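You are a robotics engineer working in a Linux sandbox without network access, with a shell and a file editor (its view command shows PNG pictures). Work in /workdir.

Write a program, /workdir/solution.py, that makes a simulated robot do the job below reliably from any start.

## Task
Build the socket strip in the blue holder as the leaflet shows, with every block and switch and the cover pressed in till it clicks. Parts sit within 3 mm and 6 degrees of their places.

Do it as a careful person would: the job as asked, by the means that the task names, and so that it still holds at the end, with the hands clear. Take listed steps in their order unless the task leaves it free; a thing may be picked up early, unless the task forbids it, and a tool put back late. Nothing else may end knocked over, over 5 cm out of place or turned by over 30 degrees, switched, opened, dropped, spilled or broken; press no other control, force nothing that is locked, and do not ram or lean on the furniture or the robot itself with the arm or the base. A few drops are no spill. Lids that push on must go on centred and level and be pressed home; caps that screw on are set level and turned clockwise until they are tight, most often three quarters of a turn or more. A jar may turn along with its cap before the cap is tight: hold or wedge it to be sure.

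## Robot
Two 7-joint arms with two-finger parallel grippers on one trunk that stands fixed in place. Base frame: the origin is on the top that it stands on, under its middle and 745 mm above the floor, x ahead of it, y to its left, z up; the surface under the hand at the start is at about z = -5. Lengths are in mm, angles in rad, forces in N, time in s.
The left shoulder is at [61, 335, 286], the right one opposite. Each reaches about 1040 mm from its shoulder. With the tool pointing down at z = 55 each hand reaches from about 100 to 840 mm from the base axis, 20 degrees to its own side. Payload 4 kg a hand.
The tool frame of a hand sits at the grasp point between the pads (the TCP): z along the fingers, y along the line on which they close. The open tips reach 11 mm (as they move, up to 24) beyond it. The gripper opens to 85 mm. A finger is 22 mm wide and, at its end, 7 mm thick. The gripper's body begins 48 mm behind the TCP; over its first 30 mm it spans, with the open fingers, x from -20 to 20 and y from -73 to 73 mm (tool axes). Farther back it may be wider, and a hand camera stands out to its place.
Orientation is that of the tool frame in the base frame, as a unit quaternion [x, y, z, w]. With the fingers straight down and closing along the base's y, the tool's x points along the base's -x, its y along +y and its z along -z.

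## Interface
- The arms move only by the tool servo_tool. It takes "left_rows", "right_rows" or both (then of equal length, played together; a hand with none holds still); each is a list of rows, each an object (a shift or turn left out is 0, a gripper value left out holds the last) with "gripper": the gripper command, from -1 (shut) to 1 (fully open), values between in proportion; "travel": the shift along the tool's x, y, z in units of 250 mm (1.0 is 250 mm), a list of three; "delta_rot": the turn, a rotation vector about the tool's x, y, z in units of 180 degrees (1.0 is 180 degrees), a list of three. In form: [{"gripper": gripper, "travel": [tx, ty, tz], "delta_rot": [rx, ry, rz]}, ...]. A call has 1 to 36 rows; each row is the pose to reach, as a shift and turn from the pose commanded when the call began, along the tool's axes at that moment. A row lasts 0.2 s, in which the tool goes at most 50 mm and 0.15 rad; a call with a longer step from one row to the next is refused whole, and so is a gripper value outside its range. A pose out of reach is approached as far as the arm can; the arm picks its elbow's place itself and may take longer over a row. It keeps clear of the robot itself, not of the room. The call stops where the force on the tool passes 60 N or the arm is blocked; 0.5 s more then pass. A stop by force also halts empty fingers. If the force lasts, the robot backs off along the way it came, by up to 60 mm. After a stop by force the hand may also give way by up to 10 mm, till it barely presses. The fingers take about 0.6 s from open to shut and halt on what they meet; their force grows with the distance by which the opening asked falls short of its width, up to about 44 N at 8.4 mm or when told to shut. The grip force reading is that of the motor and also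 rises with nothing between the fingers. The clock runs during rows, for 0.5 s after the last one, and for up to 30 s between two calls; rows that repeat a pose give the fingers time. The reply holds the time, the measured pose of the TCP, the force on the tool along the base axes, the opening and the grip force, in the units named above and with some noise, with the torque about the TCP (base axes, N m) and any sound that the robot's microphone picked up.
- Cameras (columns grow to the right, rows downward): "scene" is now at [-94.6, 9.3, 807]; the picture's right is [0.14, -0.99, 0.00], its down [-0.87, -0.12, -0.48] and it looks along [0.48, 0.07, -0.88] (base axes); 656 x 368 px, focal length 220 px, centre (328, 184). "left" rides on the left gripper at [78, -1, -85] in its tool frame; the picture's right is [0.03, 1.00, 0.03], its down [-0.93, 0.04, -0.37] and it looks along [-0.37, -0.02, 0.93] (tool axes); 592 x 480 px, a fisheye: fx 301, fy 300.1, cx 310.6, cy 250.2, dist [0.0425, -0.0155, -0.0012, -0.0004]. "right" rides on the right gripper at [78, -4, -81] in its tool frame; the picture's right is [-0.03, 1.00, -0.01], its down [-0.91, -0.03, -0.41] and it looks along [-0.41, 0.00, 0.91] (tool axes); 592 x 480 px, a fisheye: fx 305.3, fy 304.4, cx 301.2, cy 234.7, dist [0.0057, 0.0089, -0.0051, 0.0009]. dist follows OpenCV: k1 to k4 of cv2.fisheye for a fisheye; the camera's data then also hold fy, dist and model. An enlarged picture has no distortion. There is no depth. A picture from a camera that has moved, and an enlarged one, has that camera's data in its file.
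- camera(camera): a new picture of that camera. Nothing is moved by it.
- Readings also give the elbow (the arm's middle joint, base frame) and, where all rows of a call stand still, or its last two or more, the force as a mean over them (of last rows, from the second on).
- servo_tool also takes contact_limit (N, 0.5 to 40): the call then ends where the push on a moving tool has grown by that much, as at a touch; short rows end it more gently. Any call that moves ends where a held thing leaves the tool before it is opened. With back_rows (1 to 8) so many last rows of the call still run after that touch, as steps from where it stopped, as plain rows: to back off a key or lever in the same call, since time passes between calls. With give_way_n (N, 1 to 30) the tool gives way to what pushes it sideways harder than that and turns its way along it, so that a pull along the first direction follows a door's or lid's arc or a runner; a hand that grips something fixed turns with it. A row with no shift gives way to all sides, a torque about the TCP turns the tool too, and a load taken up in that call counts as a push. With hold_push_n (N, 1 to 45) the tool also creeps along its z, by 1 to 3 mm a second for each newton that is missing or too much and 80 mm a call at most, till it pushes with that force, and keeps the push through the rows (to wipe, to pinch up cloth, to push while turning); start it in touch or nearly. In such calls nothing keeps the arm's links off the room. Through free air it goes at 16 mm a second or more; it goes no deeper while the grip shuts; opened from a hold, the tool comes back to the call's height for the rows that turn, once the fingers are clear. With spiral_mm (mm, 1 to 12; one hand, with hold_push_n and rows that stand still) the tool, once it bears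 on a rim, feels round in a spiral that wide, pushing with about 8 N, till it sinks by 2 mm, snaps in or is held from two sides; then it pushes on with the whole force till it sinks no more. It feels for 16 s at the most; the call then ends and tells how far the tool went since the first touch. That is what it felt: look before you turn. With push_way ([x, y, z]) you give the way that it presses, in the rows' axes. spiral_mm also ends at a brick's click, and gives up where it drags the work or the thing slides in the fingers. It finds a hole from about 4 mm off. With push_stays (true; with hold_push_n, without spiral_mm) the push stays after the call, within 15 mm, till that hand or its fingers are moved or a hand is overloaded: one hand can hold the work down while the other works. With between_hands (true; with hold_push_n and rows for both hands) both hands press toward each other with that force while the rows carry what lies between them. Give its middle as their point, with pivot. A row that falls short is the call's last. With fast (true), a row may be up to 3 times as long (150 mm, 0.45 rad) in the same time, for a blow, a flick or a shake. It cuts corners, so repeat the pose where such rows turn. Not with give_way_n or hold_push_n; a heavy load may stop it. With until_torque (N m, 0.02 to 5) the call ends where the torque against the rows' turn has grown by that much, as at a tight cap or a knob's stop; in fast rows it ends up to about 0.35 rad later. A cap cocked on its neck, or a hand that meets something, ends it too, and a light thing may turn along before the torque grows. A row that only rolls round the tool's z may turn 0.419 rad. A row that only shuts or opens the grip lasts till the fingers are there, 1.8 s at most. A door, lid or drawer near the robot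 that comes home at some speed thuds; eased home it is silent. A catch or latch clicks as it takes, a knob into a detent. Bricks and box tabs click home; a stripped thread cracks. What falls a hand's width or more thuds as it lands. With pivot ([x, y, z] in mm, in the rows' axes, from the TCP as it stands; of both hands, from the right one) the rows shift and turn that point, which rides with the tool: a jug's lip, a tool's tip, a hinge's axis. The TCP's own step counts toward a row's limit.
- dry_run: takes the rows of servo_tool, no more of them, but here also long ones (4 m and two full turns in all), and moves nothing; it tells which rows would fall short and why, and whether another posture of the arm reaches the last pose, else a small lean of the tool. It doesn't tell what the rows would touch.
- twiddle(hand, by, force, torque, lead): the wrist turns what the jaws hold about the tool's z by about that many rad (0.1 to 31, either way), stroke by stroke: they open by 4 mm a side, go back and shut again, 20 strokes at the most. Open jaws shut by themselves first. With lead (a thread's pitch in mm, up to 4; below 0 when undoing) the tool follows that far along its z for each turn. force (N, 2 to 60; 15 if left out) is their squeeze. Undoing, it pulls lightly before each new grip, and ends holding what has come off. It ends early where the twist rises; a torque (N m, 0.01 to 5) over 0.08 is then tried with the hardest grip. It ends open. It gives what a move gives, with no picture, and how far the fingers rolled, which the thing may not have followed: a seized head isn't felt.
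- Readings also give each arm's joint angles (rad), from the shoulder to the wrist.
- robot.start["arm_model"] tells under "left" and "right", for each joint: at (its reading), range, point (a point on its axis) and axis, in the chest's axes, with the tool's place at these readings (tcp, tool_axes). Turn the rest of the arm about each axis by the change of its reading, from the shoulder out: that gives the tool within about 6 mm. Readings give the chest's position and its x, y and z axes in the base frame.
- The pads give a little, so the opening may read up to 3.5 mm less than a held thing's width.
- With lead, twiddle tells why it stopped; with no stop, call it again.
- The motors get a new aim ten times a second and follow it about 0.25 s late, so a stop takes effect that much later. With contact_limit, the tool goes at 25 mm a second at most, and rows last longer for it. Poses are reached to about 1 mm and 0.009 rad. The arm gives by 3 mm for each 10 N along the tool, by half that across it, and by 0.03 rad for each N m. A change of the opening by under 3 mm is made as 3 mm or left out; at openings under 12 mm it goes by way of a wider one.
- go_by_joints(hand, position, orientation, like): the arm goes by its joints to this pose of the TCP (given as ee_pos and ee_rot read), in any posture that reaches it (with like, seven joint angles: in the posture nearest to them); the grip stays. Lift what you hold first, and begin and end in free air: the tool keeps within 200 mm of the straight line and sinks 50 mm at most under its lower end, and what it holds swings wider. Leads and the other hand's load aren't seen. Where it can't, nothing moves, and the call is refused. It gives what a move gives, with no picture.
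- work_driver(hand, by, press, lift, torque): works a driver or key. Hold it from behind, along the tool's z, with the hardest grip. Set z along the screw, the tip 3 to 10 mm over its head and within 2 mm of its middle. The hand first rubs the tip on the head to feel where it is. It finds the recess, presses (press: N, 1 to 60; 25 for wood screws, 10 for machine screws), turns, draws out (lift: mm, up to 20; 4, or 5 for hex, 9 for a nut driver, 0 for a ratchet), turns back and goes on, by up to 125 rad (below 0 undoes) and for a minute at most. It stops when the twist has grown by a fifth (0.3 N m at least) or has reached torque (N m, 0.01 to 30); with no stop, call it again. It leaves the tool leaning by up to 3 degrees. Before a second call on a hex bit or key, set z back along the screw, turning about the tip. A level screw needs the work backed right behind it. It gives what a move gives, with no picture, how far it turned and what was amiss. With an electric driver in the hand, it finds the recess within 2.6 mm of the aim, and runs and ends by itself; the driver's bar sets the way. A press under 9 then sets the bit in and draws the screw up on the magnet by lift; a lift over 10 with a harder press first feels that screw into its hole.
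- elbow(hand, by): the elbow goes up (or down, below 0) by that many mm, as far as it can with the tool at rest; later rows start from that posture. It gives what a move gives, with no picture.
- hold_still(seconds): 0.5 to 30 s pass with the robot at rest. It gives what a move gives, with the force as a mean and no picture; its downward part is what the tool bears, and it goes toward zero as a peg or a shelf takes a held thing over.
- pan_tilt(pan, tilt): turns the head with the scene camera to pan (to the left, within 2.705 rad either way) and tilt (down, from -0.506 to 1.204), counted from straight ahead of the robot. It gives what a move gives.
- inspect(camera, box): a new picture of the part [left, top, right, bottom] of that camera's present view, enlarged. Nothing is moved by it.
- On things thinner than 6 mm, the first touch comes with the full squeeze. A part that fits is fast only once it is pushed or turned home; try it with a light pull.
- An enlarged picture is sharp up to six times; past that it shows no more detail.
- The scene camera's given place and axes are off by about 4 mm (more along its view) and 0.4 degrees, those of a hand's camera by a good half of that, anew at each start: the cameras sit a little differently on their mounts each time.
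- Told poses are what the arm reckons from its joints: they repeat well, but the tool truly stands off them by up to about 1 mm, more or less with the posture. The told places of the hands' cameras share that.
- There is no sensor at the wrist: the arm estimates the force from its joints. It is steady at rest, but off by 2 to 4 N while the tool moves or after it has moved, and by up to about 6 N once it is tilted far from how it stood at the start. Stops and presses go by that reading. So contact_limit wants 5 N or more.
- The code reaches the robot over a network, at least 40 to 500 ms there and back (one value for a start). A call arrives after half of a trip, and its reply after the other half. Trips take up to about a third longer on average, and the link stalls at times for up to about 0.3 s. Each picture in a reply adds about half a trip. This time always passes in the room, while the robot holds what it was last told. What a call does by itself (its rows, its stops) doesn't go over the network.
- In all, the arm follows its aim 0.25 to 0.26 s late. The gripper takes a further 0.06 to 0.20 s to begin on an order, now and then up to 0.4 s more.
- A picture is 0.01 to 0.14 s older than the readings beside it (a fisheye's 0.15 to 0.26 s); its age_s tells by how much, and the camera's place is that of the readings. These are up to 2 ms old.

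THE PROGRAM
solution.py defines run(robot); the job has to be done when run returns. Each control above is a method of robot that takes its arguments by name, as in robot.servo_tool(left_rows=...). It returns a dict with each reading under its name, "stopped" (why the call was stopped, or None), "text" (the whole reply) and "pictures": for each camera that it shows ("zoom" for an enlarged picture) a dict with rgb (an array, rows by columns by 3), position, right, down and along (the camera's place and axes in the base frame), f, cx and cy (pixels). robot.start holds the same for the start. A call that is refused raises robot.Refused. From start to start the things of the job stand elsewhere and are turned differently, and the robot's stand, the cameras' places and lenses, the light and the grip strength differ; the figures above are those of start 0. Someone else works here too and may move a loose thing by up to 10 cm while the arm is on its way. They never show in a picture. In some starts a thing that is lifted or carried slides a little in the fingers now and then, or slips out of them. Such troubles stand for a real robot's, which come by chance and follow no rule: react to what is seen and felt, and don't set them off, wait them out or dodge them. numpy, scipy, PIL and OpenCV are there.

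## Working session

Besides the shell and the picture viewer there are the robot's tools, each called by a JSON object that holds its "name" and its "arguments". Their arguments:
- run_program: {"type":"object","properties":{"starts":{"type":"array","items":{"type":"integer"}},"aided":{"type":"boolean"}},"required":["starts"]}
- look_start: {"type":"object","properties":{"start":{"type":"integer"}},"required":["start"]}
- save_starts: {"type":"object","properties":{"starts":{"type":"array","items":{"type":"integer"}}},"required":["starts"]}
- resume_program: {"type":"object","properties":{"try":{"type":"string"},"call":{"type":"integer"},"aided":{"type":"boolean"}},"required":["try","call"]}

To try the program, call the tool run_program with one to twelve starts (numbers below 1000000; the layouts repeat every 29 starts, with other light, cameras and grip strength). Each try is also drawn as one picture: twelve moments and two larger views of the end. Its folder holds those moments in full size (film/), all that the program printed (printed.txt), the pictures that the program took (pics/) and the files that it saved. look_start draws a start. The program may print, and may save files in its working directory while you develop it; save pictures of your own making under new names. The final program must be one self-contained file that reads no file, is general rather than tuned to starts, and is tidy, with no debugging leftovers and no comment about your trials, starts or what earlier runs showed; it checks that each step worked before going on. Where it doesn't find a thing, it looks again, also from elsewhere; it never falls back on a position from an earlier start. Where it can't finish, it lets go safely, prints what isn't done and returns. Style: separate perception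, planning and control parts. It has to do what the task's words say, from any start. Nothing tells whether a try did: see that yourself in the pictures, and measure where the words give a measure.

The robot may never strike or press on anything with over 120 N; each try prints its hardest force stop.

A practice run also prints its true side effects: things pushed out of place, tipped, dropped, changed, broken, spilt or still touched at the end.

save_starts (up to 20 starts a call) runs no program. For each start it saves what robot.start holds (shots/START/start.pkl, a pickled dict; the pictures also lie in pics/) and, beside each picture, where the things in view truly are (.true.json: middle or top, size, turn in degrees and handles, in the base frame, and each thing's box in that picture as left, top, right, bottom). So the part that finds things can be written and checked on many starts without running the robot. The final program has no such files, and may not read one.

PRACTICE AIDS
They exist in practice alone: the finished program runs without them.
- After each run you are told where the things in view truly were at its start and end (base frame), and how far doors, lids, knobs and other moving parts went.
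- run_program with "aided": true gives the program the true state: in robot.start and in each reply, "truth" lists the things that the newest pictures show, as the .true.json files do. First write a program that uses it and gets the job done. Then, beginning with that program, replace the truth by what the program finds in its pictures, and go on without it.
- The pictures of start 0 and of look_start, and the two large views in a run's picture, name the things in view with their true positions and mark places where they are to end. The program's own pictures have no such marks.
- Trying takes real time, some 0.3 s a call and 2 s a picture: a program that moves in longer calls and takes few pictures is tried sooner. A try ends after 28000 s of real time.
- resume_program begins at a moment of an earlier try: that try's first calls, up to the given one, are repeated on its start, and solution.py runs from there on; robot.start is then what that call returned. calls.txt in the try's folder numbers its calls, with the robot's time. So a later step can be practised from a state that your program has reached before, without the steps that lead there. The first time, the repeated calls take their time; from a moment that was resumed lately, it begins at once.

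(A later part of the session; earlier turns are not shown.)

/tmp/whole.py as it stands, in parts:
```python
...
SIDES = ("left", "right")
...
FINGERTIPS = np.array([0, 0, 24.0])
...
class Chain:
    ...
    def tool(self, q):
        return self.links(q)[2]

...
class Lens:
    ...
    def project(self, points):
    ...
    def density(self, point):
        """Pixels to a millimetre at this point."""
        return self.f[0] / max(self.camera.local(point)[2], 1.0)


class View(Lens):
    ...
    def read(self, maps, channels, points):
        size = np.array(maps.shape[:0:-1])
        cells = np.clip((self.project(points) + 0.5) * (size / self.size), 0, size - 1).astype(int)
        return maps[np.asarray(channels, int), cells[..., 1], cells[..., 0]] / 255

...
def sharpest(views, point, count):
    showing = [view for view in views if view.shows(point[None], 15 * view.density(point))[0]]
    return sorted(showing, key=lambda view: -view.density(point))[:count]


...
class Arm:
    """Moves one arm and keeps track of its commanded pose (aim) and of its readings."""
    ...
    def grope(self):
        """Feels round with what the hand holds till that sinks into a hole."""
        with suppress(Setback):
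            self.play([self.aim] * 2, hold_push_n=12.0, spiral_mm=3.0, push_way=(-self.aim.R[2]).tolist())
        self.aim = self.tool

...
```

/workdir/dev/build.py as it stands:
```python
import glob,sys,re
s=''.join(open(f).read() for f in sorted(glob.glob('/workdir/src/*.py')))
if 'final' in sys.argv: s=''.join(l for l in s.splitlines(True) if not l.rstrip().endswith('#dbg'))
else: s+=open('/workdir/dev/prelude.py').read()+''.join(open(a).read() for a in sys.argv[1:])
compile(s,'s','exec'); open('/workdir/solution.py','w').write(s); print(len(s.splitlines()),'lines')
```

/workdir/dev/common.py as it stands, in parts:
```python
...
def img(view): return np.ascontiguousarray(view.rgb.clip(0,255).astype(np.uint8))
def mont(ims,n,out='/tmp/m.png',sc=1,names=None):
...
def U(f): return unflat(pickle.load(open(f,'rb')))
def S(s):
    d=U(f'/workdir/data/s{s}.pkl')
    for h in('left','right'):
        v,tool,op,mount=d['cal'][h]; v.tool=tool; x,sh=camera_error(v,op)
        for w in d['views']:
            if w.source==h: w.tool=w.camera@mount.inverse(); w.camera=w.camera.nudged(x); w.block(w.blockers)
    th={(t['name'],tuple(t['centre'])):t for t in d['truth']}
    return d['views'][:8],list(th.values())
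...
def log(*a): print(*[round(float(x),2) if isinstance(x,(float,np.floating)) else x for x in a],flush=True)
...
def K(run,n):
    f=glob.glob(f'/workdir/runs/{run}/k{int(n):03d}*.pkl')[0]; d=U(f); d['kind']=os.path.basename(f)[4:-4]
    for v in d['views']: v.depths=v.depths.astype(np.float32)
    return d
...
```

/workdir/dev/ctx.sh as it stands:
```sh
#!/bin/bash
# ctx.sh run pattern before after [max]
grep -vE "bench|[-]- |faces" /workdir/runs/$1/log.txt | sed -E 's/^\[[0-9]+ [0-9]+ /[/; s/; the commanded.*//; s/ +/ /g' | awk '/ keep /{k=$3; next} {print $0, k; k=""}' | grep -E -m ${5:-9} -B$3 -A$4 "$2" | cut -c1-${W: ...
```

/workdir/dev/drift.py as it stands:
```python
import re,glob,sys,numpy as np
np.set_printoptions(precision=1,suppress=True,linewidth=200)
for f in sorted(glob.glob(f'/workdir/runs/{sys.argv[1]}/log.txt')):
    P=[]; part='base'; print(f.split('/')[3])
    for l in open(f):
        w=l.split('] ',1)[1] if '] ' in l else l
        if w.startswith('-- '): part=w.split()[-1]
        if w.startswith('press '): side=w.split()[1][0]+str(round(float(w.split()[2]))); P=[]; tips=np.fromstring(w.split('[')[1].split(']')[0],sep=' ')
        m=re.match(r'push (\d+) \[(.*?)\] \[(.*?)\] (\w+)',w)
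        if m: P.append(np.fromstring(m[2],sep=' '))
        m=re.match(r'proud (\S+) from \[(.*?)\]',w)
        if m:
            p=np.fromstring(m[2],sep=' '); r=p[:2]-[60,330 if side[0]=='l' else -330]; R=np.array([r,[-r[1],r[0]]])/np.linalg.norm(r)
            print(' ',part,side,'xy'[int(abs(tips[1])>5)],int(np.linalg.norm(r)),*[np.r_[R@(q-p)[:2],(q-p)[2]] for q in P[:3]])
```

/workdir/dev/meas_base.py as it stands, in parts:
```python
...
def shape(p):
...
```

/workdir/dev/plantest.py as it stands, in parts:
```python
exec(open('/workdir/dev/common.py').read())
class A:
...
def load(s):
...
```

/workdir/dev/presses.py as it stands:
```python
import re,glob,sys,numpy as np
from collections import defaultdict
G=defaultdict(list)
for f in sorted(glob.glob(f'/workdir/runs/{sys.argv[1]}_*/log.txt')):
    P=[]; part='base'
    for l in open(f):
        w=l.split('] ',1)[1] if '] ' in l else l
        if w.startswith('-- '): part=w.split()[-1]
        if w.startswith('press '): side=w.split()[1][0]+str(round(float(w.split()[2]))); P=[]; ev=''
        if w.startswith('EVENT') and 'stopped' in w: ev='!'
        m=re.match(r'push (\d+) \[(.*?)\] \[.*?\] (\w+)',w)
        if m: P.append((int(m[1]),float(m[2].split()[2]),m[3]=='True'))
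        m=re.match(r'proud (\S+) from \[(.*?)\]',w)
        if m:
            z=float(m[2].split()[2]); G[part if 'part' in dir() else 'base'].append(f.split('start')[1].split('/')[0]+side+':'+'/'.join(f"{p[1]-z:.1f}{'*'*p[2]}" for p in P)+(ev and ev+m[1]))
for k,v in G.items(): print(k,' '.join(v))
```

{"name": "run_program", "arguments": {"starts": [1,2,3,4,5,6,7,8], "aided": true}}

```text
start 1: the program crashed; ended at 949 s after 403 calls; force stops 0; side effects: the hand isn't clear of ps rail0; picture: runs/027_start1/film.png
truly, at the start (base frame, mm): brass contact rail middle [243.0, 428.0, 8.0], turned -84.0 degrees; brass contact rail middle [278.0, 432.0, 8.0], turned -84.0 degrees; mains connector middle [237.0, -13.0, 5.0], turned -63.0 degrees; fuse carrier middle [171.0, -132.0, 0.0], turned 11.0 degrees; overload breaker middle [391.0, -10.0, 3.0], turned -178.0 degrees; pilot lamp middle [200.0, 73.0, 0.0], turned 57.0 degrees; red rocker switch middle [75.0, 69.0, 1.0], turned 137.0 degrees; outlet block middle [294.0, 199.0, 11.0], turned -149.0 degrees; yellow rocker switch middle [445.0, -68.0, 1.0], turned 169.0 degrees; outlet block middle [356.0, 61.0, 11.0], turned 96.0 degrees; green rocker switch middle [274.0, 244.0, 1.0], turned -159.0 degrees; outlet block middle [550.0, -79.0, 11.0], turned 176.0 degrees; blue rocker switch middle [181.0, 161.0, 1.0], turned -27.0 degrees; outlet block middle [290.0, 74.0, 11.0], turned -91.0 degrees; charger block middle [292.0, 657.0, 4.0], turned 26.0 degrees; socket strip cover middle [354.0, 411.0, 10.0], turned -80.0 degrees
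truly, at the end (base frame, mm): brass contact rail middle [243.0, 428.0, 8.0], turned -84.0 degrees; brass contact rail middle [151.0, 422.0, 17.0], turned -84.0 degrees; mains connector middle [237.0, -13.0, 5.0], turned -63.0 degrees; fuse carrier middle [171.0, -132.0, 0.0], turned 11.0 degrees; overload breaker middle [391.0, -10.0, 3.0], turned -178.0 degrees; pilot lamp middle [200.0, 73.0, 0.0], turned 57.0 degrees; red rocker switch middle [75.0, 69.0, 1.0], turned 137.0 degrees; outlet block middle [294.0, 199.0, 11.0], turned -149.0 degrees; yellow rocker switch middle [445.0, -68.0, 1.0], turned 169.0 degrees; outlet block middle [356.0, 61.0, 11.0], turned 96.0 degrees; green rocker switch middle [274.0, 244.0, 1.0], turned -159.0 degrees; outlet block middle [550.0, -79.0, 11.0], turned 176.0 degrees; blue rocker switch middle [181.0, 161.0, 1.0], turned -27.0 degrees; outlet block middle [290.0, 74.0, 11.0], turned -91.0 degrees; charger block middle [292.0, 657.0, 4.0], turned 26.0 degrees; socket strip cover middle [354.0, 411.0, 10.0], turned -80.0 degrees
Traceback (most recent call last):
  File "solution.py", line 2114, in run
    B.planner.shunned.clear(); B.persist(partial(B.advance, part), lambda: part.seated)
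                               ~~~~~~~~~^^^^^^^^^^^^^^^^^^^^^^^^^^^^^^^^^^^^^^^^^^^^^^^
  File "solution.py", line 1797, in persist
    raise setback
  File "solution.py", line 1792, in persist
    step()
    ~~~~^^
  File "solution.py", line 1816, in advance
    self.carry(part)
    ~~~~~~~~~~^^^^^^
  File "solution.py", line 1957, in carry
    self.pick(arm, part, take, tool)
    ~~~~~~~~~^^^^^^^^^^^^^^^^^^^^^^^
  File "solution.py", line 1980, in pick
    raise Setback(f"the fingers missed the {part}")
<run_path>.Setback: the fingers missed the rail

start 2: the program crashed; ended at 966 s after 431 calls; force stops 0; side effects: none; picture: runs/027_start2/film.png
truly, at the start (base frame, mm): brass contact rail middle [335.0, 375.0, 5.0], turned -95.0 degrees; brass contact rail middle [369.0, 372.0, 5.0], turned -95.0 degrees; mains connector middle [259.0, 12.0, 2.0], turned 93.0 degrees; fuse carrier middle [201.0, 99.0, -3.0], turned 175.0 degrees; overload breaker middle [431.0, -59.0, 0.0], turned -179.0 degrees; pilot lamp middle [143.0, -86.0, -3.0], turned -152.0 degrees; red rocker switch middle [325.0, -101.0, -1.0], turned -99.0 degrees; outlet block middle [502.0, 401.0, 8.0], turned -8.0 degrees; yellow rocker switch middle [376.0, 110.0, -1.0], turned 105.0 degrees; outlet block middle [19.0, 145.0, 8.0], turned -100.0 degrees; green rocker switch middle [312.0, 83.0, -1.0], turned 38.0 degrees; outlet block middle [459.0, -216.0, 8.0], turned 100.0 degrees; blue rocker switch middle [462.0, 14.0, -1.0], turned 50.0 degrees; outlet block middle [427.0, 147.0, 8.0], turned -51.0 degrees; charger block middle [531.0, -95.0, 1.0], turned 138.0 degrees; socket strip cover middle [426.0, 387.0, 8.0], turned -92.0 degrees
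truly, at the end (base frame, mm): brass contact rail middle [242.0, 383.0, 10.0], turned 85.0 degrees; brass contact rail middle [287.0, 379.0, 10.0], turned 85.0 degrees; mains connector middle [322.0, 81.0, 13.0], turned -48.0 degrees; fuse carrier middle [201.0, 99.0, -3.0], turned 175.0 degrees; overload breaker middle [431.0, -59.0, 0.0], turned -179.0 degrees; pilot lamp middle [143.0, -86.0, -3.0], turned -152.0 degrees; red rocker switch middle [325.0, -101.0, -1.0], turned -99.0 degrees; outlet block middle [502.0, 401.0, 8.0], turned -8.0 degrees; yellow rocker switch middle [376.0, 110.0, -1.0], turned 105.0 degrees; outlet block middle [19.0, 145.0, 8.0], turned -100.0 degrees; green rocker switch middle [303.0, 95.0, -1.0], turned -3.0 degrees; outlet block middle [459.0, -216.0, 8.0], turned 100.0 degrees; blue rocker switch middle [462.0, 14.0, -1.0], turned 50.0 degrees; outlet block middle [427.0, 147.0, 8.0], turned -51.0 degrees; charger block middle [531.0, -95.0, 1.0], turned 138.0 degrees; socket strip cover middle [426.0, 387.0, 8.0], turned -92.0 degrees
Traceback (most recent call last):
  File "solution.py", line 2114, in run
    B.planner.shunned.clear(); B.persist(partial(B.advance, part), lambda: part.seated)
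                               ~~~~~~~~~^^^^^^^^^^^^^^^^^^^^^^^^^^^^^^^^^^^^^^^^^^^^^^^
  File "solution.py", line 1797, in persist
    raise setback
  File "solution.py", line 1792, in persist
    step()
    ~~~~^^
  File "solution.py", line 1812, in advance
    raise Setback(f"the {part} is nowhere to be seen")
<run_path>.Setback: the mains is nowhere to be seen

start 3: the program ran to its end; ended at 276 s after 155 calls; force stops 0; side effects: ps rail1 was dropped, not set down; picture: runs/027_start3/film.png
truly, at the start (base frame, mm): brass contact rail middle [344.0, 375.0, 14.0], turned -90.0 degrees; brass contact rail middle [379.0, 375.0, 14.0], turned -90.0 degrees; mains connector middle [314.0, 63.0, 11.0], turned -177.0 degrees; fuse carrier middle [125.0, 259.0, 6.0], turned 95.0 degrees; overload breaker middle [329.0, -5.0, 9.0], turned -92.0 degrees; pilot lamp middle [189.0, 211.0, 6.0], turned -130.0 degrees; red rocker switch middle [415.0, 179.0, 7.0], turned 42.0 degrees; outlet block middle [349.0, 592.0, 17.0], turned -36.0 degrees; yellow rocker switch middle [465.0, 34.0, 7.0], turned 62.0 degrees; outlet block middle [107.0, 77.0, 17.0], turned -179.0 degrees; green rocker switch middle [410.0, 122.0, 7.0], turned -162.0 degrees; outlet block middle [473.0, -236.0, 17.0], turned -148.0 degrees; blue rocker switch middle [197.0, 109.0, 7.0], turned -113.0 degrees; outlet block middle [247.0, -1.0, 17.0], turned -82.0 degrees; charger block middle [331.0, 140.0, 10.0], turned -144.0 degrees; socket strip cover middle [466.0, 411.0, 16.0], turned -96.0 degrees
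truly, at the end (base frame, mm):

start 4: the program ran to its end; ended at 285 s after 156 calls; force stops 0; side effects: ps rail0 was dropped, not set down; picture: runs/027_start4/film.png
truly, at the start (base frame, mm): brass contact rail middle [316.0, 274.0, 9.0], turned -86.0 degrees; brass contact rail middle [350.0, 276.0, 9.0], turned -86.0 degrees; mains connector middle [299.0, -8.0, 6.0], turned -29.0 degrees; fuse carrier middle [143.0, -50.0, 1.0], turned -112.0 degrees; overload breaker middle [154.0, 20.0, 4.0], turned -7.0 degrees; pilot lamp middle [110.0, 60.0, 1.0], turned -129.0 degrees; red rocker switch middle [255.0, -26.0, 2.0], turned -59.0 degrees; outlet block middle [156.0, 470.0, 12.0], turned 123.0 degrees; yellow rocker switch middle [249.0, -234.0, 2.0], turned 159.0 degrees; outlet block middle [405.0, 10.0, 12.0], turned -140.0 degrees; green rocker switch middle [324.0, 61.0, 2.0], turned 108.0 degrees; outlet block middle [164.0, -164.0, 12.0], turned 2.0 degrees; blue rocker switch middle [279.0, -186.0, 2.0], turned 69.0 degrees; outlet block middle [405.0, -190.0, 12.0], turned 66.0 degrees; charger block middle [348.0, -44.0, 5.0], turned 2.0 degrees; socket strip cover middle [414.0, 247.0, 11.0], turned -88.0 degrees
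truly, at the end (base frame, mm): brass contact rail middle [318.0, 274.0, 9.0], turned -87.0 degrees; brass contact rail middle [291.0, 272.0, 2.0], turned -86.0 degrees; mains connector middle [299.0, -8.0, 6.0], turned -29.0 degrees; fuse carrier middle [143.0, -50.0, 1.0], turned -112.0 degrees; overload breaker middle [154.0, 20.0, 4.0], turned -7.0 degrees; pilot lamp middle [110.0, 60.0, 1.0], turned -129.0 degrees; red rocker switch middle [255.0, -26.0, 2.0], turned -59.0 degrees; outlet block middle [156.0, 470.0, 12.0], turned 123.0 degrees; yellow rocker switch middle [249.0, -234.0, 2.0], turned 159.0 degrees; outlet block middle [405.0, 10.0, 12.0], turned -140.0 degrees; green rocker switch middle [324.0, 61.0, 2.0], turned 108.0 degrees; outlet block middle [164.0, -164.0, 12.0], turned 2.0 degrees; blue rocker switch middle [279.0, -186.0, 2.0], turned 69.0 degrees; outlet block middle [405.0, -190.0, 12.0], turned 66.0 degrees; charger block middle [348.0, -44.0, 5.0], turned 2.0 degrees; socket strip cover middle [277.0, 262.0, 27.0], turned -89.0 degrees

start 5: the program ran to its end; ended at 1372 s after 732 calls; force stops 0; side effects: ps switch6 was dropped, not set down; picture: runs/027_start5/film.png
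truly, at the start (base frame, mm): brass contact rail middle [333.0, 110.0, 5.0], turned -92.0 degrees; brass contact rail middle [367.0, 109.0, 5.0], turned -92.0 degrees; mains connector middle [245.0, -212.0, 2.0], turned 100.0 degrees; fuse carrier middle [478.0, -402.0, -3.0], turned -38.0 degrees; overload breaker middle [133.0, -195.0, 0.0], turned 131.0 degrees; pilot lamp middle [485.0, -340.0, -3.0], turned 179.0 degrees; red rocker switch middle [130.0, -80.0, -2.0], turned -91.0 degrees; outlet block middle [364.0, 316.0, 8.0], turned 2.0 degrees; yellow rocker switch middle [374.0, -302.0, -2.0], turned 16.0 degrees; outlet block middle [339.0, -259.0, 8.0], turned -130.0 degrees; green rocker switch middle [203.0, -137.0, -2.0], turned 18.0 degrees; outlet block middle [345.0, -185.0, 8.0], turned 11.0 degrees; blue rocker switch middle [450.0, -193.0, -2.0], turned -157.0 degrees; outlet block middle [457.0, -243.0, 8.0], turned 179.0 degrees; charger block middle [269.0, -302.0, 1.0], turned 85.0 degrees; socket strip cover middle [444.0, 84.0, 8.0], turned -89.0 degrees
truly, at the end (base frame, mm): brass contact rail middle [286.0, 112.0, 9.0], turned -92.0 degrees; brass contact rail middle [240.0, 114.0, 9.0], turned -92.0 degrees; mains connector middle [326.0, -69.0, 8.0], turned -94.0 degrees; fuse carrier middle [268.0, 259.0, 17.0], turned 88.0 degrees; overload breaker middle [369.0, 13.0, 13.0], turned 155.0 degrees; pilot lamp middle [267.0, 219.0, 16.0], turned 88.0 degrees; red rocker switch middle [266.0, 200.0, 19.0], turned -92.0 degrees; outlet block middle [260.0, 41.0, 16.0], turned -92.0 degrees; yellow rocker switch middle [265.0, 172.0, 17.0], turned 159.0 degrees; outlet block middle [356.0, -106.0, 10.0], turned -161.0 degrees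; green rocker switch middle [395.0, -133.0, -2.0], turned 15.0 degrees; outlet block middle [263.0, 105.0, 16.0], turned 88.0 degrees; blue rocker switch middle [303.0, 129.0, 33.0], turned -2.0 degrees; outlet block middle [457.0, -243.0, 8.0], turned 179.0 degrees; charger block middle [269.0, -302.0, 1.0], turned 85.0 degrees; socket strip cover middle [329.0, 104.0, 21.0], turned -92.0 degrees

start 6: the program ran to its end; ended at 1250 s after 657 calls; force stops 0; side effects: ps switch10 was dropped, not set down; picture: runs/027_start6/film.png
truly, at the start (base frame, mm): brass contact rail middle [250.0, 303.0, 6.0], turned -85.0 degrees; brass contact rail middle [284.0, 306.0, 6.0], turned -85.0 degrees; mains connector middle [360.0, -111.0, 3.0], turned -114.0 degrees; fuse carrier middle [381.0, -2.0, -2.0], turned 96.0 degrees; overload breaker middle [311.0, 134.0, 1.0], turned 90.0 degrees; pilot lamp middle [193.0, 26.0, -2.0], turned -141.0 degrees; red rocker switch middle [330.0, 79.0, -1.0], turned -54.0 degrees; outlet block middle [59.0, 116.0, 9.0], turned -34.0 degrees; yellow rocker switch middle [240.0, -52.0, -1.0], turned -64.0 degrees; outlet block middle [134.0, -205.0, 9.0], turned 23.0 degrees; green rocker switch middle [387.0, 70.0, -1.0], turned 173.0 degrees; outlet block middle [272.0, 29.0, 9.0], turned 84.0 degrees; blue rocker switch middle [116.0, 135.0, -1.0], turned -25.0 degrees; outlet block middle [183.0, -76.0, 9.0], turned 178.0 degrees; charger block middle [262.0, 494.0, 2.0], turned -150.0 degrees; socket strip cover middle [381.0, 329.0, 9.0], turned 89.0 degrees
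truly, at the end (base frame, mm):

start 7: the program ran to its end; ended at 279 s after 163 calls; force stops 0; side effects: none; picture: runs/027_start7/film.png
truly, at the start (base frame, mm): brass contact rail middle [318.0, 167.0, 11.0], turned -93.0 degrees; brass contact rail middle [350.0, 166.0, 11.0], turned -93.0 degrees; mains connector middle [442.0, -109.0, 8.0], turned -178.0 degrees; fuse carrier middle [473.0, 9.0, 4.0], turned 73.0 degrees; overload breaker middle [167.0, -31.0, 6.0], turned 22.0 degrees; pilot lamp middle [494.0, 133.0, 4.0], turned -92.0 degrees; red rocker switch middle [229.0, -252.0, 5.0], turned -122.0 degrees; outlet block middle [378.0, 372.0, 14.0], turned -108.0 degrees; yellow rocker switch middle [265.0, -79.0, 5.0], turned -18.0 degrees; outlet block middle [357.0, -174.0, 14.0], turned 105.0 degrees; green rocker switch middle [315.0, -66.0, 5.0], turned -56.0 degrees; outlet block middle [48.0, -152.0, 14.0], turned -109.0 degrees; blue rocker switch middle [147.0, -114.0, 5.0], turned 129.0 degrees; outlet block middle [349.0, -249.0, 14.0], turned -69.0 degrees; charger block middle [58.0, -244.0, 7.0], turned -69.0 degrees; socket strip cover middle [402.0, 152.0, 14.0], turned -91.0 degrees
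truly, at the end (base frame, mm): brass contact rail middle [285.0, 169.0, 7.0], turned -93.0 degrees; brass contact rail middle [294.0, 168.0, 3.0], turned -93.0 degrees; mains connector middle [442.0, -109.0, 8.0], turned -178.0 degrees; fuse carrier middle [472.0, 9.0, 4.0], turned 174.0 degrees; overload breaker middle [167.0, -31.0, 6.0], turned 22.0 degrees; pilot lamp middle [505.0, 131.0, 5.0], turned 178.0 degrees; red rocker switch middle [229.0, -252.0, 5.0], turned -122.0 degrees; outlet block middle [378.0, 372.0, 14.0], turned -108.0 degrees; yellow rocker switch middle [265.0, -79.0, 5.0], turned -18.0 degrees; outlet block middle [357.0, -174.0, 14.0], turned 105.0 degrees; green rocker switch middle [315.0, -66.0, 5.0], turned -56.0 degrees; outlet block middle [48.0, -152.0, 14.0], turned -109.0 degrees; blue rocker switch middle [147.0, -114.0, 5.0], turned 129.0 degrees; outlet block middle [349.0, -249.0, 14.0], turned -69.0 degrees; charger block middle [58.0, -244.0, 7.0], turned -69.0 degrees; socket strip cover middle [473.0, 153.0, 21.0], turned -98.0 degrees

start 8: the program ran to its end; ended at 282 s after 159 calls; force stops 0; side effects: ps rail1 was dropped, not set down; picture: runs/027_start8/film.png
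truly, at the start (base frame, mm): brass contact rail middle [299.0, 250.0, 7.0], turned -94.0 degrees; brass contact rail middle [331.0, 248.0, 7.0], turned -94.0 degrees; mains connector middle [157.0, -152.0, 4.0], turned 134.0 degrees; fuse carrier middle [80.0, -106.0, 0.0], turned -34.0 degrees; overload breaker middle [195.0, -43.0, 3.0], turned 21.0 degrees; pilot lamp middle [204.0, 34.0, 0.0], turned -23.0 degrees; red rocker switch middle [487.0, -170.0, 1.0], turned 26.0 degrees; outlet block middle [214.0, 492.0, 10.0], turned -115.0 degrees; yellow rocker switch middle [124.0, -250.0, 1.0], turned -94.0 degrees; outlet block middle [356.0, 10.0, 10.0], turned 55.0 degrees; green rocker switch middle [104.0, 48.0, 1.0], turned 101.0 degrees; outlet block middle [283.0, -14.0, 10.0], turned 178.0 degrees; blue rocker switch middle [310.0, -92.0, 1.0], turned 11.0 degrees; outlet block middle [284.0, -163.0, 10.0], turned 113.0 degrees; charger block middle [354.0, -190.0, 3.0], turned -123.0 degrees; socket strip cover middle [420.0, 235.0, 10.0], turned -98.0 degrees
truly, at the end (base frame, mm): brass contact rail middle [275.0, 254.0, -1.0], turned -94.0 degrees; brass contact rail middle [322.0, 249.0, 7.0], turned -94.0 degrees; mains connector middle [157.0, -152.0, 4.0], turned 134.0 degrees; fuse carrier middle [80.0, -106.0, 0.0], turned -34.0 degrees; overload breaker middle [195.0, -43.0, 3.0], turned 21.0 degrees; pilot lamp middle [204.0, 34.0, 0.0], turned -23.0 degrees; red rocker switch middle [487.0, -170.0, 1.0], turned 26.0 degrees; outlet block middle [214.0, 492.0, 10.0], turned -115.0 degrees; yellow rocker switch middle [124.0, -250.0, 1.0], turned -94.0 degrees; outlet block middle [356.0, 10.0, 10.0], turned 55.0 degrees; green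 rocker switch middle [104.0, 48.0, 1.0], turned 101.0 degrees; outlet block middle [283.0, -14.0, 10.0], turned 178.0 degrees; blue rocker switch middle [310.0, -92.0, 1.0], turned 11.0 degrees; outlet block middle [284.0, -163.0, 10.0], turned 113.0 degrees; charger block middle [354.0, -190.0, 3.0], turned -123.0 degrees; socket strip cover middle [281.0, 248.0, 20.0], turned -93.0 degrees
```

```bash
cd /workdir && bash dev/ctx.sh 027_start1 "SETBACK" 32 3 1 | cut -c1-150; echo; bash dev/ctx.sh 027_start2 "SETBACK" 10 2 1 | cut -c1-200; grep -c SETBACK runs/027_start[56]/log.txt;  python dev/drift.py '027_start[56]' | cut -c1-20 | tr '\n' ' ' ; python dev/presses.py 027 | cut -c1-400
```

```text
[c86] insert 12.16 2.16 [-0.06 0.15 5.22] 
[c88] press left 27.0 [-20.26 0. 15.41] 
[c93] push 8 [147.2 451.9 54.3] [-1.7, -1.0, 0.8] False 0.21 
[c94] push 12 [147.2 452. 53.9] [-1.9, -0.6, 10.4] False 0.14 
[c95] push 16 [147.2 452. 53.8] [-1.8, -0.4, 16.2] False 0.14 
[c96] push 20 [147.2 452.1 53.9] [-1.8, -0.2, 19.6] False 0.14 
[c97] push 24 [147.2 452.1 53.9] [-1.7, -0.2, 23.0] False 0.14 
[c98] proud 6.39 from [147.23 452.09 47.51] 
[c99] press left 27.0 [-20.26 0. 15.41] 
[c104] push 8 [147.1 452. 54.1] [-0.3, -1.0, 0.9] False 0.21 
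[c105] push 12 [147.1 452.2 53.7] [-0.3, -0.6, 10.2] False 0.21 
[c106] push 16 [147.1 452.2 53.6] [-0.3, -0.3, 16.4] False 0.21 
[c107] push 20 [147.3 452.2 53.7] [-0.3, -0.3, 19.5] False 0.21 
[c108] push 24 [147.3 452.1 53.7] [-0.3, 0.1, 25.9] False 0.21 
[c109] push 28 [147.2 452.1 53.7] [-0.3, 0.1, 26.0] False 0.27 
[c110] push 33 [147.2 452. 53.6] [-0.3, 0.3, 32.3] False 0.27 
[c111] push 39 [147.2 452. 53.6] [0.0, 0.7, 41.4] False 0.27 
[c112] push 45 [147.1 451.9 53.5] [0.0, 1.0, 44.5] False 0.27 
[c113] push 52 [147. 451.7 53.5] [-1.7, 0.8, 50.3] False 0.45 
[c114] proud 5.99 from [147.23 452.09 47.51] 
[c115] press left 27.0 [-20.26 0. 15.41] 
[c122] push 8 [146.8 451.7 53.9] [-0.9, 0.6, 9.3] False 0.21 
[c123] push 12 [147.7 451.9 53.8] [-0.9, 0.7, 10.2] False 0.27 
[c124] push 16 [146.8 451.7 53.4] [-0.7, 0.0, 15.9] False 0.28 
[c125] push 20 [146.8 451.7 53.4] [-0.5, 0.2, 19.5] False 0.25 
[c126] push 24 [148.1 451.7 53.5] [-0.7, -0.2, 22.5] False 0.35 
[c127] push 28 [146.7 451.8 53.3] [-1.2, -1.1, 29.0] False 0.48 
[c128] push 33 [146.8 451.8 53.2] [-0.8, -0.8, 32.4] False 0.59 
[c129] push 39 [147.5 451.9 53.5] [-0.2, -0.8, 38.6] False 0.59 
[c130] push 45 [146.5 451.9 53.4] [-0.6, -1.4, 44.5] False 0.64 
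[c131] push 52 [147.6 452. 53.2] [0.8, -2.4, 50.0] False 0.74 
[c132] proud 5.69 from [147.23 452.09 47.51] 
[c133] SETBACK the rail does not go home 
[c162] rail 0.55 [0.11 1.01 0. ] k006survey
[c162] rail 0.58 [ 0.06 0.04 -0. ] 
[c162] SETBACK no way to bring the rail to its seat 

[c162] push 8 [287.1 373.6 45.3] [0.2, 0.1, 2.8] False 0.47 
[c163] push 12 [287.3 373.6 45. ] [-0.3, -0.2, 11.9] False 0.45 
[c164] push 16 [287.3 373.6 44.9] [-0.3, -0.9, 18.3] False 0.51 
[c165] push 20 [287. 373.7 44.8] [0.3, -1.3, 21.5] False 0.43 
[c166] push 24 [286.9 373.8 44.8] [0.0, -1.6, 24.8] False 0.51 
[c167] proud 0.53 from [287.11 373.55 44.27] 
[c172] confirm mains 1 0.82 [-1.24 0.94 0. ] 0.45 True at [257.75 12.54 0.81] k009confirm
[c172] route mains 89.91 6 [('l', 40, 31, 5, 258, 13), ('l', 50, 31, 5, 254, -2), ('l', 0, 31, 0, 254, -2), ('l', 0, 31, 0, 279, 549)] 
[c176] confirm mains 1 0.85 [1.14 0.91 0. ] 1.01 True at [258.9 13.45 0.81] k010confirm
[c183] grip 30.85 0.0 
[c184] SETBACK the fingers missed the mains 
[c218] confirm mains 1 0.84 [-0.91 -0.47 0. ] 0.57 True at [341.92 -16.57 0.81] k012confirm
[c218] route mains 84.57 6 [('l', 40, 31, 0, 342, -17), ('l', 50, 31, 0, 254, -2), ('l', 0, 31, 0, 254, -2), ('l', 0, 31, 0, 279, 549)] 
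runs/027_start5/log.txt:2
runs/027_start6/log.txt:0
027_start5   base l0 x 296 [-0.   rail l0 x 281 [-0.   rail l0 x 314 [0.2   fuse l7 y 211 [1.    lamp l7 y 227 [1.1   outlet l0 x 302 [0   outlet l0 x 351 [0   switch l0 x 243 [0 027_start6   base r14 x 643 [ 0   rail r14 x 607 [0.   rail r7 x 651 [-0.   mains l20 x 165 [    breaker l27 x 140    outlet r0 x 630 [1   outlet r0 x 570 [    charger l7 x 233 [ base 1l27:3.7/0.7/0.9!0.92 2l20:0.1/-1.9/-2.0 3l20:-1.2/-3.0/-3.2 4l20:8.0/0.3/-0.8 5l0:-0.6/-0.8/-0.9 6r14:-0.6/-1.2/-1.5 7l7:5.1/-0.9/-1.2 8r0:-0.4/-0.7/-0.9
rail 1l27:6.8/6.4/6.3/6.4/6.4 1l27:6.6/6.2/6.1/6.2/6.2/6.2/6.1/6.1/6.0/6.0 1l27:6.4/6.3/5.9/5.9/6.0/5.8/5.7/6.0/5.9/5.7 2l20:7.2/7.1/7.0/7.0/6.8 2l20:4.2/1.0/0.9/0.8/0.8/0.7/0.6/0.6/0.5/0.3 2l14:1.0/0.7/0.6/0.5/0.5 5l0:0.2/0.1/-0.0/-0.0/-0.1 5l0:0.4/0.3/0.3/0.2/0.2 6r14:2.9/0.6/0.3/0.4/0.4 6r7:0.8/0.2/0.2/0.1/0.1
fuse 5l7:6.4/5.6/4.7/1.0*
lamp 5l7:5.5/4.1/0.2*
outlet 5l0:5.8/5.0/4.3/0.8* 5l0:8.2/6.5/6.0/5.7/5.2/1.7* 6r0:7.6/7.2/5.7/5.1/0.8* 6r0:7.2/6.1/5.5/2.4/0.8*
switch 5l0:5.4/1.9*
mains 6l20:8.0/7.5/6.8/5.9/5.2/4.9/0.6*
breaker 6l27:7.6/6.9/5.8/5.3/5.0/1.1*
charger 6l7:6.3/5.4/2.4/1.0*
```

```bash
cd /workdir && bash dev/ctx.sh 027_start1 "c86\] insert" 6 0 1 | cut -c1-150; echo; bash dev/ctx.sh 027_start2 "c218\] route" 0 18 1 | cut -c1-200;  bash dev/ctx.sh 027_start5 "SETBACK" 3 0 2 | cut -c1-200; grep "EVENT" runs/027_start1/log.txt | head -2 | cut -c1-200
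cat > dev/exp_press.py <<'E'

def run(robot):
    side = min(SIDES, key=lambda s: robot.start[f'{s}_ee_pos'][2])
    arm = Arm(robot, side); t0 = arm.tool
    note = arm.note
    def show(r):
        note(r)
        t = min(r['truth'], key=lambda t: np.linalg.norm(np.array(t['centre'])[:2] - t0(FINGERTIPS)[:2]))
        print((arm.tool(FINGERTIPS) - t0(FINGERTIPS)).round(1), r[f'{side}_wrist_force'], t['name'][:6], t['centre'], t['tilt'], r.get('heard'), r['stopped'], r['text'][:200])
    arm.note = show; show(robot.start)
    arm.grope()
E
python dev/build.py dev/exp_press.py
```

```text
[c54] leaflet (0, 1, 2, 3) 1.0 0.5 k002leaflet
[c54] route rail 88.72 2 [('l', 27, 2, 5, 279, 433), ('l', 27, 2, 5, 152, 420)] 
[c62] confirm rail 3 0.65 [ 0.81 -1.13 0. ] 0.17 False at [279.59 431.95 6.29] k003confirm
[c66] grip 2.06 2.0 
[c74] hold [(0.77, [0.0, -0.1, 0.0], 0.0), (0.71, [-6.5, -0.2, 3.0], -0.9)] k004hold
[c80] base 3 0.65 [-1.65 1.43 0. ] -84.11 at [173.17 423.44 11.13] k005base
[c86] insert 12.16 2.16 [-0.06 0.15 5.22] 

[c218] route mains 84.57 6 [('l', 40, 31, 0, 342, -17), ('l', 50, 31, 0, 254, -2), ('l', 0, 31, 0, 254, -2), ('l', 0, 31, 0, 279, 549)] 
[c222] confirm mains 1 0.8 [0.8 0.84 0. ] 0.5 True at [342.72 -15.73 0.81] k013confirm
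[c229] grip 30.85 30.8 
[c231] EVENT go_by_joints stopped (left hand): the held thing left the tool 
[c233] SETBACK the left arm fell short: stopped (left hand): the held thing left the tool 
[c266] confirm mains 1 0.81 [-3.78 -1.12 6.17] 119.2 False at [347.3 -39.68 6.98] k015confirm
[c271] confirm mains 2 0.69 [2.06 2.01 0. ] 0.58 False at [349.36 -37.67 6.98] k016confirm
[c271] route mains 138.64 20 [('l', 40, 23, 1, 349, -38), ('l', 50, 23, 1, 362, 16), ('l', 40, 23, 1, 362, 16), ('l', 50, 23, 1, 362, 16), ('l', 0, 23, 1, 362, 16), ('l',
[c275] confirm mains 1 0.85 [ 0.57 -0.66 0. ] 0.54 True at [349.93 -38.32 6.98] k017confirm
[c280] grip 22.62 22.4 
[c284] EVENT go_by_joints stopped (left hand): the held thing left the tool 
[c286] SETBACK the left arm fell short: stopped (left hand): the held thing left the tool 
[c315] SETBACK the mains is nowhere to be seen k018survey
[c344] SETBACK the mains is nowhere to be seen k019survey
[c373] SETBACK the mains is nowhere to be seen k020survey
[c402] SETBACK the mains is nowhere to be seen k021survey
[c431] SETBACK the mains is nowhere to be seen k022survey
[c270] route outlet 38.28 3 [('l', 0, 33, 0, 345, -185), ('l', 0, 33, 0, 262, 104)] 
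[c274] confirm outlet 1 0.79 [0.02 0.19 0. ] 0.8 True at [ 344.68 -184.83 7.28] k021confirm
[c279] grip 32.9 0.0 
[c280] SETBACK the fingers missed the outlet 
--
[c392] confirm red switch 1 0.86 [0.39 0.15 0. ] 0.4 True at [129.74 -77.56 -2.49] k030confirm
[c398] grip 24.67 24.8 
[c402] hold [(0.72, [-0.4, 0.1, -0.8], -0.2), (0.84, [1.2, -0.1, -2.8], 0.8)] k031hold
[c406] SETBACK no room to set the red switch down 
[140 174 c49] EVENT servo_tool stopped in row 3 (left hand): the held thing left the tool; the commanded pose is now the measured one None
2111 lines
```

{"name": "resume_program", "arguments": {"try": "027_start1", "call": 86, "aided": true}}

```text
start 1: the program ran to its end; ended at 198 s after 2 calls; force stops 0; side effects: ps rail1 is still touched; picture: runs/028_start1/film.png
truly, at the start (base frame, mm): brass contact rail middle [243.0, 428.0, 8.0], turned -84.0 degrees; brass contact rail middle [278.0, 432.0, 8.0], turned -84.0 degrees; mains connector middle [237.0, -13.0, 5.0], turned -63.0 degrees; fuse carrier middle [171.0, -132.0, 0.0], turned 11.0 degrees; overload breaker middle [391.0, -10.0, 3.0], turned -178.0 degrees; pilot lamp middle [200.0, 73.0, 0.0], turned 57.0 degrees; red rocker switch middle [75.0, 69.0, 1.0], turned 137.0 degrees; outlet block middle [294.0, 199.0, 11.0], turned -149.0 degrees; yellow rocker switch middle [445.0, -68.0, 1.0], turned 169.0 degrees; outlet block middle [356.0, 61.0, 11.0], turned 96.0 degrees; green rocker switch middle [274.0, 244.0, 1.0], turned -159.0 degrees; outlet block middle [550.0, -79.0, 11.0], turned 176.0 degrees; blue rocker switch middle [181.0, 161.0, 1.0], turned -27.0 degrees; outlet block middle [290.0, 74.0, 11.0], turned -91.0 degrees; charger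 block middle [292.0, 657.0, 4.0], turned 26.0 degrees; socket strip cover middle [354.0, 411.0, 10.0], turned -80.0 degrees
truly, at the end (base frame, mm): brass contact rail middle [243.0, 428.0, 8.0], turned -84.0 degrees; brass contact rail middle [151.0, 419.0, 12.0], turned -84.0 degrees; mains connector middle [237.0, -13.0, 5.0], turned -63.0 degrees; fuse carrier middle [171.0, -132.0, 0.0], turned 11.0 degrees; overload breaker middle [391.0, -10.0, 3.0], turned -178.0 degrees; pilot lamp middle [200.0, 73.0, 0.0], turned 57.0 degrees; red rocker switch middle [75.0, 69.0, 1.0], turned 137.0 degrees; outlet block middle [294.0, 199.0, 11.0], turned -149.0 degrees; yellow rocker switch middle [445.0, -68.0, 1.0], turned 169.0 degrees; outlet block middle [356.0, 61.0, 11.0], turned 96.0 degrees; green rocker switch middle [274.0, 244.0, 1.0], turned -159.0 degrees; outlet block middle [550.0, -79.0, 11.0], turned 176.0 degrees; blue rocker switch middle [181.0, 161.0, 1.0], turned -27.0 degrees; outlet block middle [290.0, 74.0, 11.0], turned -91.0 degrees; charger block middle [292.0, 657.0, 4.0], turned 26.0 degrees; socket strip cover middle [354.0, 411.0, 10.0], turned -80.0 degrees
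[0. 0. 0.] [-1.8, 0.1, 11.1] brass  [151.0, 422.0, 17.0] 2 None None time: 193.9
left_ee_pos: [149.5, 432.1, 43.6]
left_ee_rot: [0.651, 0.722, -0.155, 0.173]
left_wrist_force: [-1.8, 0.1, 11.1]
left_wrist_torque: [0.32, -0.34, 0.24]
left_width: 2.0
left_gripper_force: 
[-0.3 -2.3 -5.1] [-1.2, 0.2, 2.1] brass  [151.0, 419.0, 12.0] 0 None stopped in row 2 (left hand): it sank and bears again, or is held from two sides; the commanded pose is now the measured one time: 198.4
left_ee_pos: [149.2, 430.9, 37.9]
left_ee_rot: [0.647, 0.718, -0.174, 0.19]
left_wrist_force: [-1.2, 0.2, 2.1]
left_mean force: [-2.2, 0.65, 7.79]
left_wrist_torque: [-0.02, -0.26, 0.17]
l
```

```bash
cd /workdir && cat > dev/zbias.py <<'E'
exec(open('/workdir/dev/common.py').read())
import re
for d in sorted(glob.glob(f'/workdir/runs/{sys.argv[1]}')):
    L=[l for l in open(d+'/log.txt') if '] bench' in l]; pr=[l for l in open(d+'/log.txt') if '] press' in l][0].split()[4:6]
    s=int(d.split('start')[1]); tr=list({(t['name'],tuple(t['centre'])):t for t in pickle.load(open(f'/workdir/data/s{s}.pkl','rb'))['truth']}.values()); T=np.array([t['centre'] for t in tr]); o=[]
    for l in L[:2]:
        E=np.array([p for n,p in eval(l[l.index('[('):]) if p and n not in('base','rack')]); D=E[:,None]-T; e=D[np.arange(len(E)),np.linalg.norm(D,axis=2).argmin(1)]; o.append(e[np.linalg.norm(e,axis=1)<8].mean(0))
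    print(d[-10:],pr,*o)
E
python dev/zbias.py '027_*'; python dev/zbias.py '022_*'
```

```text
027_start1 ['left', '27.0'] [ 1.48  0.65 -2.48] [ 1.48  0.75 -1.26]
027_start2 ['left', '20.0'] [-0.34  0.01  0.29] [-0.14 -0.05 -1.37]
027_start3 ['left', '20.0'] [-1.86 -0.12  2.19] [-1.76  0.17 -0.63]
027_start4 ['left', '20.0'] [-1.37  0.11 -0.35] [-1.42  0.06 -0.86]
027_start5 ['left', '0.0'] [-0.58  0.21 -0.19] [-0.51  0.08 -0.82]
027_start6 ['right', '14.0'] [-0.69  0.22 -0.11] [-0.81  0.26 -1.3 ]
027_start7 ['left', '7.0'] [ 0.27  0.34 -0.39] [ 0.29  0.25 -1.24]
027_start8 ['right', '0.0'] [-0.27 -0.61 -0.2 ] [-0.29 -0.71 -0.73]
022_start1 ['left', '27.0'] [ 1.51  0.64 -2.57] [ 1.47  0.74 -1.36]
22_start10 ['left', '14.0'] [ 0.43 -0.34 -0.12] [ 0.43 -0.33 -0.32]
22_start11 ['left', '0.0'] [-0.82  0.74 -0.57] [-0.79  0.69 -0.75]
022_start2 ['left', '20.0'] [-0.39  0.01  0.13] [-0.25 -0.06 -0.97]
022_start3 ['left', '20.0'] [-1.76 -0.01  2.09] [-1.68  0.13 -0.46]
022_start4 ['left', '20.0'] [-1.42  0.18 -0.04] [-1.29  0.52  3.01]
022_start6 ['right', '14.0'] [-0.79  0.21 -0.11] [-0.86  0.22 -0.81]
022_start7 ['left', '7.0'] [ 0.31  0.37 -0.49] [ 0.29  0.41 -0.17]
022_start8 ['right', '0.0'] [-0.19 -0.64 -0.1 ] [-0.22 -0.69 -0.63]
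022_start9 ['left', '14.0'] [ 0.33 -0.22  0.16] [ 0.33 -0.22  0.13]
```

```bash
cd /workdir && cat dev/show.py; cat > /tmp/a.py <<'E'
exec(open('/workdir/dev/common.py').read())
ims=[];names=[]
for f in sorted(glob.glob('/workdir/runs/027_start[56]/k*drop.pkl')):
    d=U(f); 
    if d['views']: v=d['views'][0]; ims.append(img(v)); names.append(f"{f[23:29]} {d['extra'][0]} {len(d['views'])} {v.density(d['extra'][1]):.1f}")
print(v.size)
d=K('027_start2',18); p=np.array([322,81,13.]); v=sharpest(d['views'],p,1)[0]; u,w=v.project(p).astype(int); print(v.size,v.density(p)); ims.append(cv2.resize(img(v)[w-80:w+80,u-80:u+80],(480,480))); names.append('s2 mains')
mont(ims,5,sc=300/ims[0].shape[0],names=names)
E
python /tmp/a.py
```

```text
exec(open('/workdir/dev/common.py').read())
ims=[];names=[]; cols=3; sc=.8
for a in sys.argv[1:]:
    if a[0]=='c': cols=int(a[1:]); continue
    if a[0]=='s': sc=float(a[1:]); continue
    if '_' in a: run=a; continue
    d=K(run,a); V=d['views']; e=d['extra']
    if d['kind']=='base': shape,pose=e[:2]; pose=fit_pose(V,shape,pose,(2,2,.7,0,0,.003),CLOSE_REACHES[1:])[0]
    if d['kind']=='hold': shape,h=e; pose=V[0].tool@(fit_hold(V,shape,h) or h).inverse()
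    if d['kind']=='confirm': shape=shape_of(e[0],e[2]); pose=fit_level(V,shape,e[1],CLOSE_REACHES,2.*e[3])[0]
    for v in V: ims.append(overlay(v,shape,pose) if d['kind'] in('base','hold','confirm') else img(v)); names.append(f"{run} {a} {d['kind']}")
mont(ims,cols,sc=sc,names=names)
[592 592]
[592 592] 1.0271054291900494
```

View /tmp/m.png

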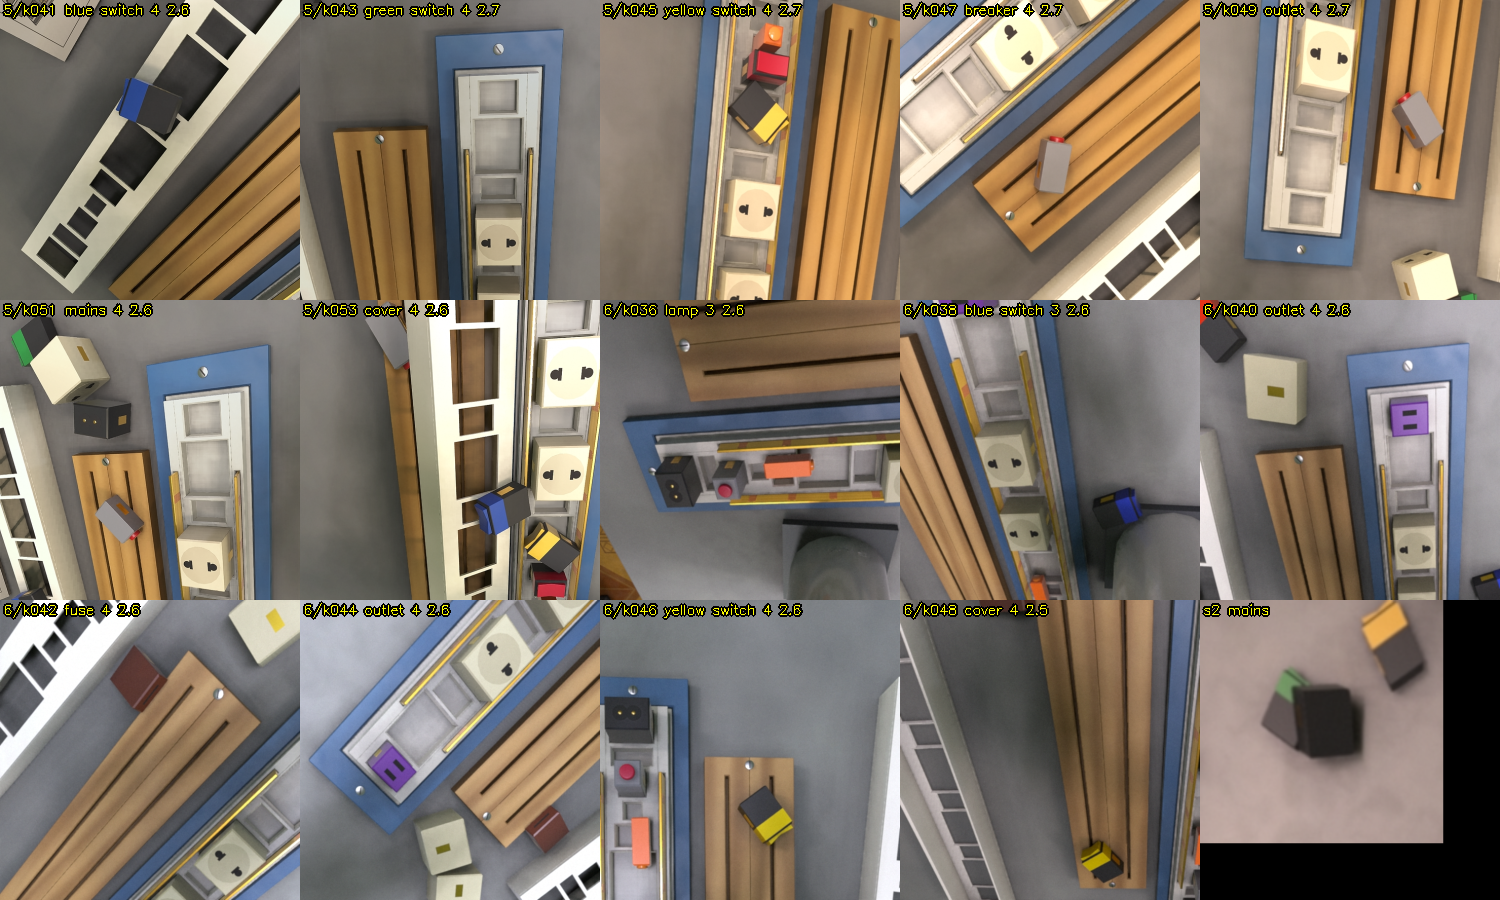

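```bash
cd /workdir && cat > /tmp/a.py <<'E'
exec(open('/workdir/dev/common.py').read())
ims=[];names=[]
for f in sorted(glob.glob('/workdir/runs/027_start[3478]/k*drop.pkl')):
    d=U(f); n,spot,b=d['extra']
    t=min([t for t in d['truth'] if n in t['name']],key=lambda t:np.linalg.norm(t['centre']-spot))
    if d['views']: v=d['views'][0]; ims.append(img(v)); names.append(f"{f[23:29]} {n} {len(d['views'])} tilt {t['tilt']} d{(t['centre']-spot)[:2].round()}")
print(t)
mont(ims,4,sc=330/ims[0].shape[0],names=names)
E
python /tmp/a.py
```

```text
{'name': 'socket strip cover', 'centre': [281.0, 248.0, 20.0], 'size': [346.0, 55.0, 31.0], 'yaw': -93.0, 'tilt': 4, 'foot_top_z': [2.0, 38.0]}
```

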